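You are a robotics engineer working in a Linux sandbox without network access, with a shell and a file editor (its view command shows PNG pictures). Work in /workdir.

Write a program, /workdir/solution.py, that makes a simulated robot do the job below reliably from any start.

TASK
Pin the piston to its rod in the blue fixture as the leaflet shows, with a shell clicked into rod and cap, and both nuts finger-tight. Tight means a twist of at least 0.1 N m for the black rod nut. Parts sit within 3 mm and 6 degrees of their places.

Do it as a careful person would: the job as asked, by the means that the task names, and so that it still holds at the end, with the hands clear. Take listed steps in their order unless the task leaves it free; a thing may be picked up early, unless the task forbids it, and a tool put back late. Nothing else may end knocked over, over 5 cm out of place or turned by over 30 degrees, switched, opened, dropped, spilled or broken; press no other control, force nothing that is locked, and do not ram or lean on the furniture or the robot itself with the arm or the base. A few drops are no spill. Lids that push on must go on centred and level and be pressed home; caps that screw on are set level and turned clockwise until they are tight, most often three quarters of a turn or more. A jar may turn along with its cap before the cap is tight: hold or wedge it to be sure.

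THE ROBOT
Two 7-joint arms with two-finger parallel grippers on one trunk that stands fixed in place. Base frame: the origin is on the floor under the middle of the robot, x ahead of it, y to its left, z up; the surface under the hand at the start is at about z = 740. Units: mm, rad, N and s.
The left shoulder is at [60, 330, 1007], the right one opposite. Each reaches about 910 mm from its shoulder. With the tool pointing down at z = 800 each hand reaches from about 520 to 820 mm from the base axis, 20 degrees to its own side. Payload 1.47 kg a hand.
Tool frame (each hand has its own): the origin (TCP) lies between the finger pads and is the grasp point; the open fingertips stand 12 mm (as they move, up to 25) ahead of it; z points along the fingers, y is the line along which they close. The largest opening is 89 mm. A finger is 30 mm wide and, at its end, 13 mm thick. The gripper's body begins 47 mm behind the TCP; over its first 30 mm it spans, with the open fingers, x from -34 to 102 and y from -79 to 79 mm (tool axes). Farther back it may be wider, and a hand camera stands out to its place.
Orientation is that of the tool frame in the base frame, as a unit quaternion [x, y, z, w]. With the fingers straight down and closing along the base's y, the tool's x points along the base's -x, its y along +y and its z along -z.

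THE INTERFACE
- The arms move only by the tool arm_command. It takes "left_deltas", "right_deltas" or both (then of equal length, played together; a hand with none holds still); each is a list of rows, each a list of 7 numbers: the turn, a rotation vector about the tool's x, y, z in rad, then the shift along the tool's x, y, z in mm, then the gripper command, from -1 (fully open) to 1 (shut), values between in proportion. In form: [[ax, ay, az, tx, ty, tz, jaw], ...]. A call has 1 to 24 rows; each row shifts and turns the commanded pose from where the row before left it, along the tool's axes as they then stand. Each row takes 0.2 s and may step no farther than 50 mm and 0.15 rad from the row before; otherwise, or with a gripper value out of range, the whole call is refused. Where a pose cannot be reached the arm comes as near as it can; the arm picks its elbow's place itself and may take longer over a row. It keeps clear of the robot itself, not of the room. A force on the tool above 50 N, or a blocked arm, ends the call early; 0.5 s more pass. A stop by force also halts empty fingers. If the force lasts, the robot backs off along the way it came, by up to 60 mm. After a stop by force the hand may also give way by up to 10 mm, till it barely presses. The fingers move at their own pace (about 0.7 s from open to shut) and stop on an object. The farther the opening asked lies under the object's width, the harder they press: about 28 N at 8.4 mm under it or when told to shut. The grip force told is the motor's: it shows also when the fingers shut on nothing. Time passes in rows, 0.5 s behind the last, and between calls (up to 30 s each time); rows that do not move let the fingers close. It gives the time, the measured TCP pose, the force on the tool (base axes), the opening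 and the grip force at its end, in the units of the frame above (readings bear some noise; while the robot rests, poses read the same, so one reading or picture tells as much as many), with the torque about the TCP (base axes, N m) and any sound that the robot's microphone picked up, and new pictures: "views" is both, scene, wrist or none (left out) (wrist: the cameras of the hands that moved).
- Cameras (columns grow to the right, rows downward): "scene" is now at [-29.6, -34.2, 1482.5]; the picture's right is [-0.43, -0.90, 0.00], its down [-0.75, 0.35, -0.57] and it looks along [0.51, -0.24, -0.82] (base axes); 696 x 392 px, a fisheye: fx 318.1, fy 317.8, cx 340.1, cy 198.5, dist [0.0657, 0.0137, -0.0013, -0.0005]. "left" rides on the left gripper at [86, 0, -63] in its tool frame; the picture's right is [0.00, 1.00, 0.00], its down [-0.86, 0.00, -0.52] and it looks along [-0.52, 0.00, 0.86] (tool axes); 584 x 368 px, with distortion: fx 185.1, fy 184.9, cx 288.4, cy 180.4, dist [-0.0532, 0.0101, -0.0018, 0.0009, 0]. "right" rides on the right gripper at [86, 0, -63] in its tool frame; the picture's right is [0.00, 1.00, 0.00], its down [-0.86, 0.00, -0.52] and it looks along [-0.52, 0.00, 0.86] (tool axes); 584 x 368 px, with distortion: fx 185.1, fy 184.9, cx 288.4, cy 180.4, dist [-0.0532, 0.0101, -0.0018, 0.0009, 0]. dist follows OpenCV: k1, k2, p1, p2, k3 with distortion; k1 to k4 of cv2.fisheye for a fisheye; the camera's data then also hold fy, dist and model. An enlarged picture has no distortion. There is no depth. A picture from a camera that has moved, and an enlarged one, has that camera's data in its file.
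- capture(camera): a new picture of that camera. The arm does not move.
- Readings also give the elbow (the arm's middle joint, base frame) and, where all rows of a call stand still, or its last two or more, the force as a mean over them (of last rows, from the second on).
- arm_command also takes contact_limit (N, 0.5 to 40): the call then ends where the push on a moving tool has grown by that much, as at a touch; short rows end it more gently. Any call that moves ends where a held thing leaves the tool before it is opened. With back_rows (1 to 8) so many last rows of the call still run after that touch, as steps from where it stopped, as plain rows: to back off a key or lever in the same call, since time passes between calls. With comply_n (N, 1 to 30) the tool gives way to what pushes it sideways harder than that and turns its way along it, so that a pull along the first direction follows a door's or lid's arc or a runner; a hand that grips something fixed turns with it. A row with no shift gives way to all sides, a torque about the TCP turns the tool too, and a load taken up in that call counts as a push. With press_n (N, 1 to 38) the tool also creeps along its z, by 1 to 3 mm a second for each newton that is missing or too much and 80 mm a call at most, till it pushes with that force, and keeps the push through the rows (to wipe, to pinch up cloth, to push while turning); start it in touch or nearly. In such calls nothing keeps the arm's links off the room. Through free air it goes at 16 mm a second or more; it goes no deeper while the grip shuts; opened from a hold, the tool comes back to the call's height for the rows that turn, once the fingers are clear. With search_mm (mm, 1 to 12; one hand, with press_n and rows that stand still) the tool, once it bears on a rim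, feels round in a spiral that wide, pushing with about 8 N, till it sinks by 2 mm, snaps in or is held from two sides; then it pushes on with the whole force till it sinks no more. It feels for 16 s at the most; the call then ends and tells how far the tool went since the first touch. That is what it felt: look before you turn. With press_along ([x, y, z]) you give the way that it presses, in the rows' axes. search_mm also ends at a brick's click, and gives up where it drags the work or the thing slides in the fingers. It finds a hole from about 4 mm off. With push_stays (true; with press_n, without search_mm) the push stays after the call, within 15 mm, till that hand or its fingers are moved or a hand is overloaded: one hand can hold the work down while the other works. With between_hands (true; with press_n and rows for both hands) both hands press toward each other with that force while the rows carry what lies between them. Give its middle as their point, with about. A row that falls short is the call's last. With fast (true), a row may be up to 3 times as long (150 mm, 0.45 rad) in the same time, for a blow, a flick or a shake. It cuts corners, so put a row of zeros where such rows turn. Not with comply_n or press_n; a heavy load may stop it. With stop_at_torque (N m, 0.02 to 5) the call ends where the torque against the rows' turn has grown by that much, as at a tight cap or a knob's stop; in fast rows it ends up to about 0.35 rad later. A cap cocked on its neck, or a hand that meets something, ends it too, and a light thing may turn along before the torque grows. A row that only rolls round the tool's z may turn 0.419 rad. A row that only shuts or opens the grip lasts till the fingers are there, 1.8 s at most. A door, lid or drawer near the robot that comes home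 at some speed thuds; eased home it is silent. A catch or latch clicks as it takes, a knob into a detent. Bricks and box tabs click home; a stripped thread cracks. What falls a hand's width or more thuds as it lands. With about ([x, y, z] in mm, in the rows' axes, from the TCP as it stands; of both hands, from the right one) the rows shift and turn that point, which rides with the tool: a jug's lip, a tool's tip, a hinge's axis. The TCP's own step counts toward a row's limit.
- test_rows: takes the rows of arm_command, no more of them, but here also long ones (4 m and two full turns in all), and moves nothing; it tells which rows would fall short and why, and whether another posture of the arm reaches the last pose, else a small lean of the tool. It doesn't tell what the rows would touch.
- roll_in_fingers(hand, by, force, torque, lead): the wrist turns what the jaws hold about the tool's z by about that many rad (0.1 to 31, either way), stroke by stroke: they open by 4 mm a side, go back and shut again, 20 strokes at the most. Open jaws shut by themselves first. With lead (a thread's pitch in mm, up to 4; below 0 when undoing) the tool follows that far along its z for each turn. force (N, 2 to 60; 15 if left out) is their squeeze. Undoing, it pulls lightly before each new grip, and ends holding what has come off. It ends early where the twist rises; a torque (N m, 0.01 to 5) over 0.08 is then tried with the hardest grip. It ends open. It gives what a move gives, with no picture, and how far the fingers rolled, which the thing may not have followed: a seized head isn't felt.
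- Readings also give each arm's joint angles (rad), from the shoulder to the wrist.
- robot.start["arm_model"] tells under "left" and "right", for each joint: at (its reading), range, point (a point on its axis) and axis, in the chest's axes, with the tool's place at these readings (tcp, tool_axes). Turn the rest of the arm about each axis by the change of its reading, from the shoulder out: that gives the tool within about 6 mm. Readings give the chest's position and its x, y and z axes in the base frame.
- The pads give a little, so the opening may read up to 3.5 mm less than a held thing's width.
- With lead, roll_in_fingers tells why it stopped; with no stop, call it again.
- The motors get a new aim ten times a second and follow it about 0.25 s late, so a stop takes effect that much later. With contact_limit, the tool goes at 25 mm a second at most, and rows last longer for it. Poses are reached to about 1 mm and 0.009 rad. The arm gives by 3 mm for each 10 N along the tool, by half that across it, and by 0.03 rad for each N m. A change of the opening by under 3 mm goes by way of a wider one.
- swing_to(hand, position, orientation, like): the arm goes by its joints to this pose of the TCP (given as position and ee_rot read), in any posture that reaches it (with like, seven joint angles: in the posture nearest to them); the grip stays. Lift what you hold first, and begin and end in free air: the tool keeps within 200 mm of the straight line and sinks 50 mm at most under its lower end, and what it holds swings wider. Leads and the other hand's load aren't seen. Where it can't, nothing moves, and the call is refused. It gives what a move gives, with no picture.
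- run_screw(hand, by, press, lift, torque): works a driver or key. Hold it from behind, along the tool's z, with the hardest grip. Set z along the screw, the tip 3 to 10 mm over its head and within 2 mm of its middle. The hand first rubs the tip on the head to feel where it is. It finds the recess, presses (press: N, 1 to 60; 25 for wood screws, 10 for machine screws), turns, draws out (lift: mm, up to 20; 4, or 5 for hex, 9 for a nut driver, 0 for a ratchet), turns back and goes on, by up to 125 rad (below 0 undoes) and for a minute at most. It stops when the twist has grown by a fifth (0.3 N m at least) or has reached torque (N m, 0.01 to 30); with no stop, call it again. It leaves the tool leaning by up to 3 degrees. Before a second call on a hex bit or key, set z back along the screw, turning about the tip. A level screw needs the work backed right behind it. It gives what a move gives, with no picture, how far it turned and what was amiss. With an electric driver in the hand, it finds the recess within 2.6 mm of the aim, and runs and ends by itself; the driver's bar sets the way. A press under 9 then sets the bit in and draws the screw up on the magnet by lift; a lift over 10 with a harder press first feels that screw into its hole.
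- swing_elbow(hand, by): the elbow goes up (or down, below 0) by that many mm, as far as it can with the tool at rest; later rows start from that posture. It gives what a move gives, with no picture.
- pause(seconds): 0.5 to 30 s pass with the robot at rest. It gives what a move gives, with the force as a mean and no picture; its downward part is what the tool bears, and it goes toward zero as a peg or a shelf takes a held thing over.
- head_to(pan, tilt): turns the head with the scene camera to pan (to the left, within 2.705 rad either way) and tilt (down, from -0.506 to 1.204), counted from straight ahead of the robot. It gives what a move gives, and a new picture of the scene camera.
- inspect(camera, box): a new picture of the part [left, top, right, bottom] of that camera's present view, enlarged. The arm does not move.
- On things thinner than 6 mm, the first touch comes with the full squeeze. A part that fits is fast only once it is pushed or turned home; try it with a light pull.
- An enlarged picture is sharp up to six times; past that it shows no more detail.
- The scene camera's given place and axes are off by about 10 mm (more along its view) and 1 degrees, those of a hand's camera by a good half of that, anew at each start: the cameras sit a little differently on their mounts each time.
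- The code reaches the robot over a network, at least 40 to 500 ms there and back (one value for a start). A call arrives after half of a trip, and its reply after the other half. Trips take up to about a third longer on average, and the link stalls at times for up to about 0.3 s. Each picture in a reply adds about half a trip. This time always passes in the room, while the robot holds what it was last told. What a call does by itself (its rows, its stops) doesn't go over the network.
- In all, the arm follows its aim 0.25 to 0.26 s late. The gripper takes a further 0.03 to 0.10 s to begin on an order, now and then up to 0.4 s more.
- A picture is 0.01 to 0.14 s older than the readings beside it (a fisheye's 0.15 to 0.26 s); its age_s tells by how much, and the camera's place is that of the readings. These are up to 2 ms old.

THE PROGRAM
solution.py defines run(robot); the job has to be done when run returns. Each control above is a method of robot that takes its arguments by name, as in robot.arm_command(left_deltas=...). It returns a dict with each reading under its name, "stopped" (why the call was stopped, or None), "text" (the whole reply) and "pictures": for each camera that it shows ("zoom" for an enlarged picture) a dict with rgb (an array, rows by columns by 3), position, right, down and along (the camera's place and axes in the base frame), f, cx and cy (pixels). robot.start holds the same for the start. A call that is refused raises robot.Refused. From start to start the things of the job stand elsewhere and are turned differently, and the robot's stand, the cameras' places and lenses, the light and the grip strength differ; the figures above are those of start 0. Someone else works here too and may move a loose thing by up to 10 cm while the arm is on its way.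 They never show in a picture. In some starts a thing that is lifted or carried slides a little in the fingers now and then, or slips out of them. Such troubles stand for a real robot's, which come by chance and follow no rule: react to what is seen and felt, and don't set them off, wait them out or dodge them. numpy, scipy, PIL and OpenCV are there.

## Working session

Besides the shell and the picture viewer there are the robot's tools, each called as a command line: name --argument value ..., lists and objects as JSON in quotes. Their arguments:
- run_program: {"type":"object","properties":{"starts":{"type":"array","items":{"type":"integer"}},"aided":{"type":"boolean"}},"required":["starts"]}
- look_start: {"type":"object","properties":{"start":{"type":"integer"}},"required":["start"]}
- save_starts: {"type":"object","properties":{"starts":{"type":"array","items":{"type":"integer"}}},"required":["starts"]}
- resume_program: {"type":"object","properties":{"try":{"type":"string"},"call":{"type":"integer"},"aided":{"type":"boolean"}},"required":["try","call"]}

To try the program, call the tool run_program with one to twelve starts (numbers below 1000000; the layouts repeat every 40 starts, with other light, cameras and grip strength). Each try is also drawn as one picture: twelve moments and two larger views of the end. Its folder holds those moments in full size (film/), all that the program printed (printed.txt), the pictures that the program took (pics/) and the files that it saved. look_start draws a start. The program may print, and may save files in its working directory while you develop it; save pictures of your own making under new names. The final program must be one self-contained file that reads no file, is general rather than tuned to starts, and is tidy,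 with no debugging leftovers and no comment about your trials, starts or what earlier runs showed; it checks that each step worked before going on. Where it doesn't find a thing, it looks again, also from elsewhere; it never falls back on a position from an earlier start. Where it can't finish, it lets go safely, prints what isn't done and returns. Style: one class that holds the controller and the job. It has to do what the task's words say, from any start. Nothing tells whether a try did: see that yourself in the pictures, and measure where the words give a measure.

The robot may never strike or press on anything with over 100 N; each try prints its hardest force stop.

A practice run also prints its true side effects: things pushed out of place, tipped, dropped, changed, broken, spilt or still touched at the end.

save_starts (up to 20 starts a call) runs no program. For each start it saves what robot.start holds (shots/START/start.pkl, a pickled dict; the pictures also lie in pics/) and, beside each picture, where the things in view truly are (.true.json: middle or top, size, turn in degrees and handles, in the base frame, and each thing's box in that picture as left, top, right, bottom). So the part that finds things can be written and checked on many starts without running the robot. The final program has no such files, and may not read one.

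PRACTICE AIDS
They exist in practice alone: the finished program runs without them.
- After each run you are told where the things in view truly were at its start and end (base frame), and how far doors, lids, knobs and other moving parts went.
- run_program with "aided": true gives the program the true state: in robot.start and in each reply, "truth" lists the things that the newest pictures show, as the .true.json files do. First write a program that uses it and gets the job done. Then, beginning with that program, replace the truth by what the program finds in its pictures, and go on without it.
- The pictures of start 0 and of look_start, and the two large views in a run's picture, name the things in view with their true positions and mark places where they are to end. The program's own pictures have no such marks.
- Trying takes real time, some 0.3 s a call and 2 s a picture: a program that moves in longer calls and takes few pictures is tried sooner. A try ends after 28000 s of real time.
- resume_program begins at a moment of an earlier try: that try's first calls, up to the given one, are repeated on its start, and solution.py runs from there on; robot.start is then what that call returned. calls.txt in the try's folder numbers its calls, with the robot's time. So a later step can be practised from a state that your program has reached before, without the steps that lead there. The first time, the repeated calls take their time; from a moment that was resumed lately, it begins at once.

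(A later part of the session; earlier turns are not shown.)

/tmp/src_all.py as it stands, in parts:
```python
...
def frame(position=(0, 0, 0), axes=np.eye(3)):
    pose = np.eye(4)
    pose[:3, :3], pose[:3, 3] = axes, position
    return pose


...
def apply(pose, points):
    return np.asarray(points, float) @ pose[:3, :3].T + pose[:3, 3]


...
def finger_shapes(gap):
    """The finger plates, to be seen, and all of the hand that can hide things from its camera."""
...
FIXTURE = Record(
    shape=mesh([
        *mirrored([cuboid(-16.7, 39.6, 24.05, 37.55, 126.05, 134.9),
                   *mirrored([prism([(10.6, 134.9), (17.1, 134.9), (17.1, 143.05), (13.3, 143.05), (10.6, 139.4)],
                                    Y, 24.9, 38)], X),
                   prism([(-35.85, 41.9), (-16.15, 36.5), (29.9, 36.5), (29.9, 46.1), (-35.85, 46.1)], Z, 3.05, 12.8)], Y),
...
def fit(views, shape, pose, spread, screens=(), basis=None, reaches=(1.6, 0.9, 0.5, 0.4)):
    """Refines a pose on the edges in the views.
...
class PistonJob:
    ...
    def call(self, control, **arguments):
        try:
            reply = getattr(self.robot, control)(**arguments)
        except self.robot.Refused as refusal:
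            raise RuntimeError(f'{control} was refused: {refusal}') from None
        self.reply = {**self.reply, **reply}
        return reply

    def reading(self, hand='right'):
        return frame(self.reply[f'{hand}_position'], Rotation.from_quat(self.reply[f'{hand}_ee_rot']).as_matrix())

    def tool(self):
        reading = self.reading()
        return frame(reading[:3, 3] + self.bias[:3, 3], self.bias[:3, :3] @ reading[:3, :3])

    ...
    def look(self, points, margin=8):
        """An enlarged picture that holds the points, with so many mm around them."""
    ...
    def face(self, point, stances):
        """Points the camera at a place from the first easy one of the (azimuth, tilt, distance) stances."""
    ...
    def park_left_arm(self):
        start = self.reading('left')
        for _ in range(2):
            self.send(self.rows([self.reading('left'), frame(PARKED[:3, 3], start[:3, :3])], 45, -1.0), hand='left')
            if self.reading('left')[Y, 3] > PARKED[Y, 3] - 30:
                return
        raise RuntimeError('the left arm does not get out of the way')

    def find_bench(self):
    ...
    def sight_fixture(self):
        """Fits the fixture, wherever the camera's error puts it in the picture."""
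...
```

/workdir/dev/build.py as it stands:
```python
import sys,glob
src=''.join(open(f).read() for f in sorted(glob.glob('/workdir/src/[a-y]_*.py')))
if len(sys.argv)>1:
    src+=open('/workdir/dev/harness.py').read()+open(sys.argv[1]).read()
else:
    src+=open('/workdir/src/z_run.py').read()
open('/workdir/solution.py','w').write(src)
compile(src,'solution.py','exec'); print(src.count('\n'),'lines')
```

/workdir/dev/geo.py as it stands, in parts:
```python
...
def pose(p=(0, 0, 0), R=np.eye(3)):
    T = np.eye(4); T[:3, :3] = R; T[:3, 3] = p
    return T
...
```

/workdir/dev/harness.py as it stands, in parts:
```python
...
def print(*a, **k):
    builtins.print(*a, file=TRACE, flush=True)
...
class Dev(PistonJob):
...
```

```bash
cd /workdir && cat dev/t_prec.py; ls runs/010_start3 runs/011_start17; grep -v inspect runs/011_start17/trace.txt | cut -c1-170 | head -90
```

```text
def run(robot):
    j = Dev(robot)
    j.find_bench(); j.park_left_arm()
    j.face(apply(j.bench, (-100, 0, 0)), [(0, 45, 230), (0, 25, 230)])
    T0 = j.reading(); out = []
    def go(d, n=1, label=''):
        r = np.array(d) @ j.reading()[:3, :3]
        j.robot_reply = j.call('arm_command', right_deltas=[[0, 0, 0, *r, -1]] + [[0, 0, 0, 0, 0, 0, -1]] * (n - 1))
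        out.append(f"{label} {d} n{n} -> {j.reading()[:3, 3] - T0[:3, 3]} rot {np.degrees(untwist(j.reading() @ inv(T0))[3:])} q {np.round((j.joints() - q0) * 1000).astype(int)}")
    q0 = j.joints()
    for i in range(4): go((0, 0, 0))
    for i in range(2): go((0, 0, 0), 6)
    for i in range(8): go((0, 0.3, 0))
    for i in range(6): go((0, -0.3, 0), 4)
    for i in range(6): go((0, 0, 0.3))
    for i in range(2): go((20, 0, 0)); go((-20, 0, 0))
    for i in range(3):
        j.call('pause', seconds=1); out.append(f"pause {j.reading()[:3, 3] - T0[:3, 3]}")
    for i in range(5):
        go((0, 0, 0)); v = j.look(apply(j.bench, [(0, 0, 0)])); out.append(f"   pic {v.tool[:3, 3] - T0[:3, 3]} {np.degrees(untwist(v.tool @ inv(T0))[3:])}")
    print('\n'.join(out))
runs/010_start3:
calls.txt
film
film.png
log.pkl
pics
printed.txt
solution.py
state_piston.pkl
state_rod.pkl
trace.txt

runs/011_start17:
calls.txt
film
film.png
pics
printed.txt
solution.py
trace.txt
  [1] t3 arm_c n9  at [-282.  -118.2  339.3] F[-0.6  0.2 -0.8] M[ 0.03 -0.03 -0.02] gap 89.1  
  [2] t7 swing n0  at [-90.1  35.1 280. ] F[-0.3  0.   0.5] M[-0.04  0.02 -0.03] gap 89.1 dq 0.06 q [-1.01 -0.52  0.99  2.39  1.48  0.79  0.23] 
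  [3] t11 swing n0  at [-171.    -0.2  118.2] F[-0.8 -0.3  1.1] M[0.02 0.03 0.01] gap 89.1 dq 0.15 q [-1.11 -0.48  1.5   2.59  2.56  0.16 -1.97] 
  [4] t12 arm_c n1  at [-171.2   -0.2  118.2] F[0.2 0.4 0.1] M[-0.01 -0.02  0.03] gap 89.1  
  [5] t13 arm_c n1  at [-171.2   -0.3  118.2] F[ 0.1  0.8 -0.1] M[-0.01 -0.03  0.02] gap 89.1  
  [6] t14 arm_c n1  at [-171.2   -0.2  118.2] F[ 0.8  0.1 -0.3] M[-0.02  0.02 -0.01] gap 89.1  
  [7] t15 arm_c n1  at [-171.2   -0.2  118.2] F[-1.1 -0.6 -0.6] M[ 0.   -0.03  0.03] gap 89.1  
  [8] t17 arm_c n6  at [-171.2   -0.3  118.2] F[0.9 0.4 0.5] M[-0.01  0.01 -0.01] gap 89.1  
  [9] t19 arm_c n6  at [-171.2   -0.2  118.2] F[ 0.5  0.5 -0.7] M[-0.01  0.02  0.01] gap 89.1  
  [10] t20 arm_c n1  at [-170.7    0.7  118.1] F[-0.6 -0.4 -0.2] M[-0.01 -0.04  0.02] gap 89.1  
  [11] t21 arm_c n1  at [-170.8    0.7  118.1] F[ 0.1 -0.1  0.3] M[ 0.    0.   -0.01] gap 89.1  
  [12] t22 arm_c n1  at [-170.8    0.7  118.1] F[-0.4 -0.1  0.8] M[ 0.03 -0.02 -0.02] gap 89.1  
  [13] t23 arm_c n1  at [-170.8    0.7  118.1] F[ 1.   1.4 -0.1] M[-0.02  0.    0.02] gap 89.1  
  [14] t24 arm_c n1  at [-171.6    1.9  118.3] F[0.  0.1 0.9] M[ 0.01 -0.02  0.  ] gap 89.1  
  [15] t25 arm_c n1  at [-171.5    2.   118.3] F[ 0.2 -0.2  0.1] M[-0.01  0.01  0.01] gap 89.1  
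  [16] t26 arm_c n1  at [-171.5    2.   118.3] F[-0.9  0.3  0. ] M[ 0.    0.   -0.01] gap 89.1  
  [17] t28 arm_c n1  at [-171.2    2.8  118.5] F[0.5 0.8 0.8] M[ 0.02 -0.02  0.  ] gap 89.1  
  [18] t29 arm_c n4  at [-171.3    2.9  118.5] F[ 0.2 -0.2  0.5] M[0.   0.01 0.01] gap 89.1  
  [19] t31 arm_c n4  at [-171.4    1.7  118.3] F[ 0.7 -0.4 -0.3] M[ 0.01  0.02 -0.03] gap 89.1  
  [20] t32 arm_c n4  at [-171.4    1.7  118.3] F[-0.5 -0.5  1. ] M[ 0.01  0.04 -0.02] gap 89.1  
  [21] t34 arm_c n4  at [-171.4    1.7  118.3] F[-0.6 -0.1 -0.6] M[-0.01 -0.04 -0.02] gap 89.1  
  [22] t36 arm_c n4  at [-171.3    1.1  118.2] F[0.7 0.1 0.8] M[-0.03 -0.02  0.03] gap 89.1  
  [23] t37 arm_c n4  at [-171.3    1.1  118.2] F[0.2 1.2 1. ] M[-0.05  0.02  0.01] gap 89.1  
  [24] t38 arm_c n1  at [-171.4    0.   118.3] F[ 0.9 -0.5  0.5] M[0. 0. 0.] gap 89.1  
  [25] t40 arm_c n1  at [-171.4    0.   118.3] F[-0.3 -0.8  0.9] M[ 0.02 -0.03 -0.01] gap 89.1  
  [26] t41 arm_c n1  at [-171.4    0.   118.3] F[0.1 0.5 0.1] M[-0.01 -0.05  0.01] gap 89.1  
  [27] t42 arm_c n1  at [-171.4    0.   118.3] F[ 0.3 -0.5  0. ] M[ 0.01 -0.01  0.03] gap 89.1  
  [28] t43 arm_c n1  at [-171.2    1.3  119.5] F[ 0.2 -0.5 -0.2] M[ 0.03 -0.02  0.  ] gap 89.1  
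  [29] t44 arm_c n1  at [-171.3    1.2  119.4] F[-0.2 -0.1  0.2] M[-0.01  0.01 -0.03] gap 89.1  
  [30] t45 arm_c n1  at [-150.7    1.1  119.3] F[ 0.3 -0.5  0.2] M[-0.01 -0.01 -0.02] gap 89.1  
  [31] t46 arm_c n1  at [-171.2    0.9  120.2] F[-0.6  0.   0.5] M[-0.03 -0.01  0.02] gap 89.1  
  [32] t47 arm_c n1  at [-150.8    1.3  119.6] F[-0.1  0.3 -1.2] M[-0.02  0.03  0.  ] gap 89.1  
  [33] t48 arm_c n1  at [-170.9    1.8  119.4] F[-0.8  0.1  0.5] M[-0.03  0.    0.01] gap 89.1  
  [34] t50 pause n0 {'seconds': 1} at [-170.7    1.5  119.1] F[-0.5 -1.   0.5] M[0.03 0.   0.02] gap 89.1  
  [35] t52 pause n0 {'seconds': 1} at [-170.7    1.5  119.1] F[ 0.3  0.5 -0.9] M[0.01 0.03 0.03] gap 89.1  
  [36] t54 pause n0 {'seconds': 1} at [-170.7    1.5  119.1] F[-0.4  0.1  0. ] M[0.01 0.06 0.02] gap 89.1  
  [37] t55 arm_c n1  at [-170.7    1.5  119.1] F[ 0.5  0.1 -0.1] M[-0.01 -0.03 -0.02] gap 89.1  
  [39] t56 arm_c n1  at [-169.85    2.35  118.15] F[ 0.2  0.4 -0.7] M[0.01 0.   0.01] gap 89.1  
  [41] t58 arm_c n1  at [-169.85    2.35  118.15] F[-0.2  0.   0.4] M[-0.02  0.01 -0.02] gap 89.1  
  [43] t59 arm_c n1  at [-169.85    2.35  118.15] F[ 0.5  0.7 -0.5] M[ 0.02 -0.01  0.  ] gap 89.1  
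  [45] t61 arm_c n1  at [-169.85    2.35  118.15] F[ 0.5 -0.6  0.1] M[ 0.03 -0.02  0.01] gap 89.1  
 (0, 0, 0) n1 -> [-0.2  0.   0. ] rot [ 0.04  0.11 -0.11] q [ 3  2 -1  0 -2  0  0]
 (0, 0, 0) n1 -> [-0.2 -0.1  0. ] rot [ 0.04  0.11 -0.11] q [ 3  2 -1  0 -2  0  0]
 (0, 0, 0) n1 -> [-0.2  0.   0. ] rot [ 0.04  0.11 -0.11] q [ 3  2 -1  0 -2  0  0]
 (0, 0, 0) n1 -> [-0.2  0.   0. ] rot [ 0.04  0.11 -0.11] q [ 3  2 -1  0 -2  0  0]
 (0, 0, 0) n6 -> [-0.2 -0.1  0. ] rot [ 0.04  0.11 -0.11] q [ 3  2 -1  0 -2  0  0]
 (0, 0, 0) n6 -> [-0.2  0.   0. ] rot [ 0.04  0.11 -0.11] q [ 3  2 -1  0 -2  0  0]
 (0, 0.3, 0) n1 -> [ 0.3  0.9 -0.1] rot [ 0.04  0.11 -0.11] q [ 0  0  2 -2  0 -2  1]
 (0, 0.3, 0) n1 -> [ 0.2  0.9 -0.1] rot [ 0.04  0.11 -0.11] q [ 0  0  2 -2  0 -2  1]
 (0, 0.3, 0) n1 -> [ 0.2  0.9 -0.1] rot [ 0.04  0.11 -0.11] q [ 0  0  2 -2  0 -2  1]
 (0, 0.3, 0) n1 -> [ 0.2  0.9 -0.1] rot [ 0.04  0.11 -0.11] q [ 0  0  2 -2  0 -2  1]
 (0, 0.3, 0) n1 -> [-0.6  2.1  0.1] rot [0.11 0.11 0.04] q [ 5 -1  2 -2  2 -5  3]
 (0, 0.3, 0) n1 -> [-0.5  2.2  0.1] rot [ 0.04  0.11 -0.11] q [ 5 -1  2 -2  2 -3  3]
 (0, 0.3, 0) n1 -> [-0.5  2.2  0.1] rot [ 0.04  0.11 -0.11] q [ 5 -1  2 -2  2 -3  3]
 (0, 0.3, 0) n1 -> [-0.2  3.   0.3] rot [ 0.04  0.11 -0.11] q [ 3 -1  7 -4  3 -5  5]
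 (0, -0.3, 0) n4 -> [-0.3  3.1  0.3] rot [ 0.04  0.11 -0.11] q [ 3 -1  7 -4  3 -5  5]
 (0, -0.3, 0) n4 -> [-0.4  1.9  0.1] rot [ 0.04  0.11 -0.11] q [ 5 -1  2 -2  2 -3  5]
 (0, -0.3, 0) n4 -> [-0.4  1.9  0.1] rot [ 0.04  0.11 -0.11] q [ 5 -1  2 -2  2 -3  5]
 (0, -0.3, 0) n4 -> [-0.4  1.9  0.1] rot [ 0.04  0.11 -0.11] q [ 5 -1  2 -2  2 -3  5]
 (0, -0.3, 0) n4 -> [-0.3  1.3  0. ] rot [ 0.04  0.11 -0.11] q [ 3 -1  2 -2 -2 -2  5]
 (0, -0.3, 0) n4 -> [-0.3  1.3  0. ] rot [ 0.04  0.11 -0.11] q [ 3 -1  2 -2 -2 -2  5]
 (0, 0, 0.3) n1 -> [-0.4  0.2  0.1] rot [0.11 0.11 0.04] q [ 5 -1 -1  2 -4  0  5]
 (0, 0, 0.3) n1 -> [-0.4  0.2  0.1] rot [ 0.04  0.11 -0.11] q [ 5 -1 -1  2 -4  0  5]
 (0, 0, 0.3) n1 -> [-0.4  0.2  0.1] rot [ 0.04  0.11 -0.11] q [ 5 -1 -1  2 -4  0  5]
 (0, 0, 0.3) n1 -> [-0.4  0.2  0.1] rot [ 0.04  0.11 -0.11] q [ 5 -1 -1  2 -4  0  5]
 (0, 0, 0.3) n1 -> [-0.2  1.5  1.3] rot [ 0.04  0.11 -0.11] q [ 8  2 -3 -2 -5 -5  7]
 (0, 0, 0.3) n1 -> [-0.3  1.4  1.2] rot [ 0.04  0.11 -0.11] q [ 8  0 -3 -2 -5 -5  7]
 (20, 0, 0) n1 -> [20.3  1.3  1.1] rot [ 0.04  0.11 -0.11] q [-140   37  102  -73    5  -17  -46]
 (-20, 0, 0) n1 -> [-0.2  1.1  2. ] rot [ 0.15 -0.   -0.06] q [ 12  18 -15  -7  21 -16 -34]
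 (20, 0, 0) n1 -> [20.2  1.5  1.4] rot [0.11 0.11 0.04] q [-135   30  102  -72   -9  -14  -27]
 (-20, 0, 0) n1 -> [0.1 2.  1.2] rot [ 0.11 -0.    0.04] q [  8   9  -5  -5  10 -10 -14]
pause [0.3 1.7 0.9]
pause [0.3 1.7 0.9]
pause [0.3 1.7 0.9]
 (0, 0, 0) n1 -> [0.3 1.7 0.9] rot [ 0.04  0.11 -0.11] q [  5   9  -3  -5  10 -10 -14]
   pic [ 1.15  2.55 -0.05] [ 0.16 -0.05 -0.12]
 (0, 0, 0) n1 -> [0.3 1.7 0.9] rot [ 0.04  0.11 -0.11] q [  5   9  -3  -5  10 -10 -14]
   pic [ 1.15  2.55 -0.05] [ 0.16 -0.05 -0.12]
 (0, 0, 0) n1 -> [0.3 1.7 0.9] rot [ 0.04  0.11 -0.11] q [  5   9  -3  -5  10 -10 -14]
   pic [ 1.15  2.55 -0.05] [ 0.16 -0.05 -0.12]
 (0, 0, 0) n1 -> [0.3 1.7 0.9] rot [ 0.04  0.11 -0.11] q [  5   9  -3  -5  10 -10 -14]
   pic [ 1.15  2.55 -0.05] [ 0.16 -0.05 -0.12]
 (0, 0, 0) n1 -> [0.3 1.7 0.9] rot [ 0.04  0.11 -0.11] q [  5   9  -3  -5  10 -10 -14]
   pic [ 1.15  2.55 -0.05] [ 0.16 -0.05 -0.12]
```

```bash
cd /workdir && cat > dev/t_prec.py <<'E'
def run(robot):
    j = Dev(robot)
    j.find_bench(); j.park_left_arm()
    j.face(apply(j.bench, (0, 0, 70)), [(0, 45, 230), (0, 25, 230)])
    j.call('pause', seconds=1)
    v0, r0 = j.sight_fixture(); B = r0.pose; out = []; T0 = j.reading(); cmd = np.zeros(3)
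    r0 = fit([v0], FIXTURE.shape, B, (3, 3, 3, 1, 1, 1), lambda v: [(finger_shapes(v.gap).whole, v.tool)], reaches=(1.6, 1, .7, .5)); B = r0.pose
    def go(d, n=1):
        nonlocal cmd
        r = np.array(d) @ T0[:3, :3] / n; cmd = cmd + d
        j.call('arm_command', right_deltas=[[0, 0, 0, *r, -1]] * n)
        rd = j.reading()[:3, 3] - T0[:3, 3]
        v = j.look(apply(B, FIXTURE.shape.points), margin=10)
        given = v.tool[:3, 3] - v0.tool[:3, 3]
        v.camera = frame(cmd) @ v0.camera
        res = fit([v], FIXTURE.shape, B, (3, 3, 3, .001, .001, .001), lambda v: [(finger_shapes(v.gap).whole, v.tool)], reaches=(2.5, 1.6, 1, .7, .5))
        out.append(f"{np.array(d)} n{n} cmd {cmd} reading-cmd {rd - cmd} picpose-cmd {given - cmd} seen-cmd {B[:3, 3] - res.pose[:3, 3]} {res.share:.2f}")
    for i in range(7): go((0, 0.3, 0))
    for i in range(7): go((0, -0.3, 0))
    for i in range(2): go((0, 20, 0)); go((0, -20, 0))
    for i in range(2): go((0, 20, 0), 10); go((0, -20, 0), 10)
    for i in range(2): go((0, 0, 20), 10); go((0, 0, -20), 10)
    for i in range(2): go((0, 3, 0)); go((0, -3, 0))
    print('\n'.join(out))
E
python3 dev/build.py dev/t_prec.py
```

```text
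1620 lines
```

run_program --starts '[17]' --aided true

```text
start 17: the program ran to its end; ended at 78 s after 65 calls; force stops 0; side effects: none; picture: runs/018_start17/film.png
truly, at the start (base frame, mm): piston middle [512.0, -259.0, 765.0], turned -168.0 degrees; connecting rod middle [594.0, -97.0, 750.0], turned -88.0 degrees; piston pin middle [510.0, -371.0, 767.0], turned -90.0 degrees; rod cap middle [412.0, -269.0, 754.0], turned -109.0 degrees; bearing shell middle [424.0, -107.0, 750.0], turned -70.0 degrees; bearing shell middle [432.0, -169.0, 750.0], turned -81.0 degrees; black rod nut middle [699.0, -384.0, 745.0], turned 110.0 degrees; black rod nut middle [547.0, -417.0, 745.0], turned 151.0 degrees; air line plug middle [400.0, 28.0, 746.0], turned 90.0 degrees; air line plug middle [440.0, 28.0, 746.0], turned 90.0 degrees; air line plug middle [480.0, 28.0, 746.0], turned 90.0 degrees; air line plug middle [520.0, 28.0, 746.0], turned 90.0 degrees; air line plug middle [560.0, 28.0, 746.0], turned 90.0 degrees
truly, at the end (base frame, mm): piston middle [512.0, -259.0, 765.0], turned -168.0 degrees; connecting rod middle [594.0, -97.0, 750.0], turned -88.0 degrees; piston pin middle [510.0, -371.0, 767.0], turned -90.0 degrees; rod cap middle [412.0, -269.0, 754.0], turned -109.0 degrees; bearing shell middle [424.0, -107.0, 750.0], turned -70.0 degrees; bearing shell middle [432.0, -169.0, 750.0], turned -81.0 degrees; black rod nut middle [699.0, -384.0, 745.0], turned 110.0 degrees; black rod nut middle [547.0, -417.0, 745.0], turned 151.0 degrees; piston and rod leaflet middle [880.0, -270.0, 953.0], turned -90.0 degrees; air line plug middle [560.0, 28.0, 746.0], turned 90.0 degrees; air line plug middle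 [520.0, 28.0, 746.0], turned 90.0 degrees; air line plug middle [480.0, 28.0, 746.0], turned 90.0 degrees; air line plug middle [440.0, 28.0, 746.0], turned 90.0 degrees; valve bridge middle [515.0, 530.0, 748.0], turned -86.0 degrees; air line plug middle [400.0, 28.0, 746.0], turned 90.0 degrees; valve bridge middle [515.0, 580.0, 748.0], turned -94.0 degrees
```

```bash
cd /workdir && grep 'reading-cmd' runs/018_start17/trace.txt | sed 's/  */ /g'
```

```text
[0. 0.3 0. ] n1 cmd [0. 0.3 0. ] reading-cmd [ 0. -0.3 0. ] picpose-cmd [ 0. -0.3 -0. ] seen-cmd [ 0.14 -0.14 0.37] 0.86
[0. 0.3 0. ] n1 cmd [0. 0.6 0. ] reading-cmd [-0.4 0.5 -0.1] picpose-cmd [-0.4 0.12 0.2 ] seen-cmd [-0.19 0.02 0.12] 0.85
[0. 0.3 0. ] n1 cmd [0. 0.9 0. ] reading-cmd [-0.1 -0.3 0. ] picpose-cmd [-0.4 -0.19 0.2 ] seen-cmd [-0.11 -0.11 0.57] 0.86
[0. 0.3 0. ] n1 cmd [0. 1.2 0. ] reading-cmd [-0.1 -0.6 0. ] picpose-cmd [-0.4 -0.49 0.2 ] seen-cmd [-0.14 -0.38 0.5 ] 0.86
[0. 0.3 0. ] n1 cmd [0. 1.5 0. ] reading-cmd [0.4 0.3 0.2] picpose-cmd [0.12 0.19 0.09] seen-cmd [ 0.16 0.02 -0.08] 0.88
[0. 0.3 0. ] n1 cmd [0. 1.8 0. ] reading-cmd [ 0.3 -0.1 0.2] picpose-cmd [ 0.12 -0.1 0.09] seen-cmd [ 0.12 -0.25 -0.05] 0.88
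[0. 0.3 0. ] n1 cmd [0. 2.1 0. ] reading-cmd [ 0.3 -0.5 0.2] picpose-cmd [ 0.12 -0.4 -0.01] seen-cmd [ 0.12 -0.51 0.04] 0.87
[ 0. -0.3 0. ] n1 cmd [0. 1.8 0. ] reading-cmd [-0.9 0. -1.2] picpose-cmd [-0.91 0.06 -0.89] seen-cmd [-0.82 0.03 -0.92] 0.86
[ 0. -0.3 0. ] n1 cmd [0. 1.5 0. ] reading-cmd [-0.7 0.2 -0.9] picpose-cmd [-0.91 0.35 -0.89] seen-cmd [-0.82 0.31 -0.97] 0.87
[ 0. -0.3 0. ] n1 cmd [0. 1.2 0. ] reading-cmd [0.4 0.3 0.4] picpose-cmd [-0.1 0.31 -0.1 ] seen-cmd [ 0.11 0.31 -0.1 ] 0.87
[ 0. -0.3 0. ] n1 cmd [0. 0.9 0. ] reading-cmd [0.3 0.6 0.2] picpose-cmd [-0.2 0.61 -0.1 ] seen-cmd [ 0.1 0.61 -0.05] 0.88
[ 0. -0.3 0. ] n1 cmd [0. 0.6 0. ] reading-cmd [-0.4 -0.2 0. ] picpose-cmd [-0.12 -0.15 0.11] seen-cmd [-0.23 0.02 0.15] 0.86
[ 0. -0.3 0. ] n1 cmd [0. 0.3 0. ] reading-cmd [-0.3 0.3 0.1] picpose-cmd [-0.12 0.23 0.11] seen-cmd [-0.19 0.32 0.13] 0.84
[ 0. -0.3 0. ] n1 cmd [ 0. -0. 0.] reading-cmd [-0.3 0.6 0.1] picpose-cmd [-0.12 0.53 0.11] seen-cmd [-0.19 0.6 0.08] 0.85
[ 0 20 0] n1 cmd [ 0. 20. 0.] reading-cmd [-1. 1. 0.3] picpose-cmd [-0.9 0.32 -0.5 ] seen-cmd [-0.53 0.39 0.3 ] 0.88
[ 0 -20 0] n1 cmd [0. 0. 0.] reading-cmd [ 0.1 0.2 -0.5] picpose-cmd [-0.29 0.67 -0.31] seen-cmd [ 0.01 0.63 -0.34] 0.83
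[ 0 20 0] n1 cmd [ 0. 20. 0.] reading-cmd [-0.4 0.6 -0.1] picpose-cmd [-0.75 0.04 -0.43] seen-cmd [-0.45 0.16 0.44] 0.87
[ 0 -20 0] n1 cmd [0. 0. 0.] reading-cmd [-1.2 -0.2 -0.3] picpose-cmd [-0.68 0.35 -0.35] seen-cmd [-0.48 0.68 -0.02] 0.86
[ 0 20 0] n10 cmd [ 0. 20. 0.] reading-cmd [-0.2 0.2 0.2] picpose-cmd [-0.28 -0.07 0.05] seen-cmd [-0.19 0.41 0.75] 0.86
[ 0 -20 0] n10 cmd [0. 0. 0.] reading-cmd [-0.3 -0.3 -0.9] picpose-cmd [-0.59 0.24 -0.55] seen-cmd [-0.41 0.38 -0.37] 0.86
[ 0 20 0] n10 cmd [ 0. 20. 0.] reading-cmd [-0.1 0.6 -0.2] picpose-cmd [-0.4 0.51 -0.14] seen-cmd [-0.13 0.97 0.44] 0.86
[ 0 -20 0] n10 cmd [0. 0. 0.] reading-cmd [-0.7 0.2 -0.4] picpose-cmd [-0.88 0.56 -0.35] seen-cmd [-0.74 0.82 -0.25] 0.86
[ 0 0 20] n10 cmd [ 0. 0. 20.] reading-cmd [-0.7 0.4 0. ] picpose-cmd [-0.78 0.28 0.04] seen-cmd [-0.81 0.39 -0.22] 0.86
[ 0 0 -20] n10 cmd [0. 0. 0.] reading-cmd [-0.1 0.2 -0.6] picpose-cmd [-0.3 0.45 -0.44] seen-cmd [-0.38 0.66 -0.37] 0.87
[ 0 0 20] n10 cmd [ 0. 0. 20.] reading-cmd [-0.4 -0.3 -1. ] picpose-cmd [-0.64 0.07 -1.08] seen-cmd [-0.61 0.05 -1.17] 0.85
[ 0 0 -20] n10 cmd [0. 0. 0.] reading-cmd [-0.3 -0.1 -0.2] picpose-cmd [-0.6 0.3 0.16] seen-cmd [-0.44 0.53 0.25] 0.87
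[0 3 0] n1 cmd [0. 3. 0.] reading-cmd [-0.2 0.1 0.2] picpose-cmd [-0.48 0.36 0.04] seen-cmd [-0.51 0.51 -0.04] 0.90
[ 0 -3 0] n1 cmd [0. 0. 0.] reading-cmd [-0.2 -0.2 0.2] picpose-cmd [-0.58 0.09 0.15] seen-cmd [-0.47 0.44 0.31] 0.87
[0 3 0] n1 cmd [0. 3. 0.] reading-cmd [-0.3 0.5 0.1] picpose-cmd [-0.6 0.25 0.06] seen-cmd [-0.43 0.54 0. ] 0.89
[ 0 -3 0] n1 cmd [0. 0. 0.] reading-cmd [ 0. 0.9 -0.8] picpose-cmd [-0.2 0.18 -0.94] seen-cmd [-0.17 0.72 -0.9 ] 0.87
```

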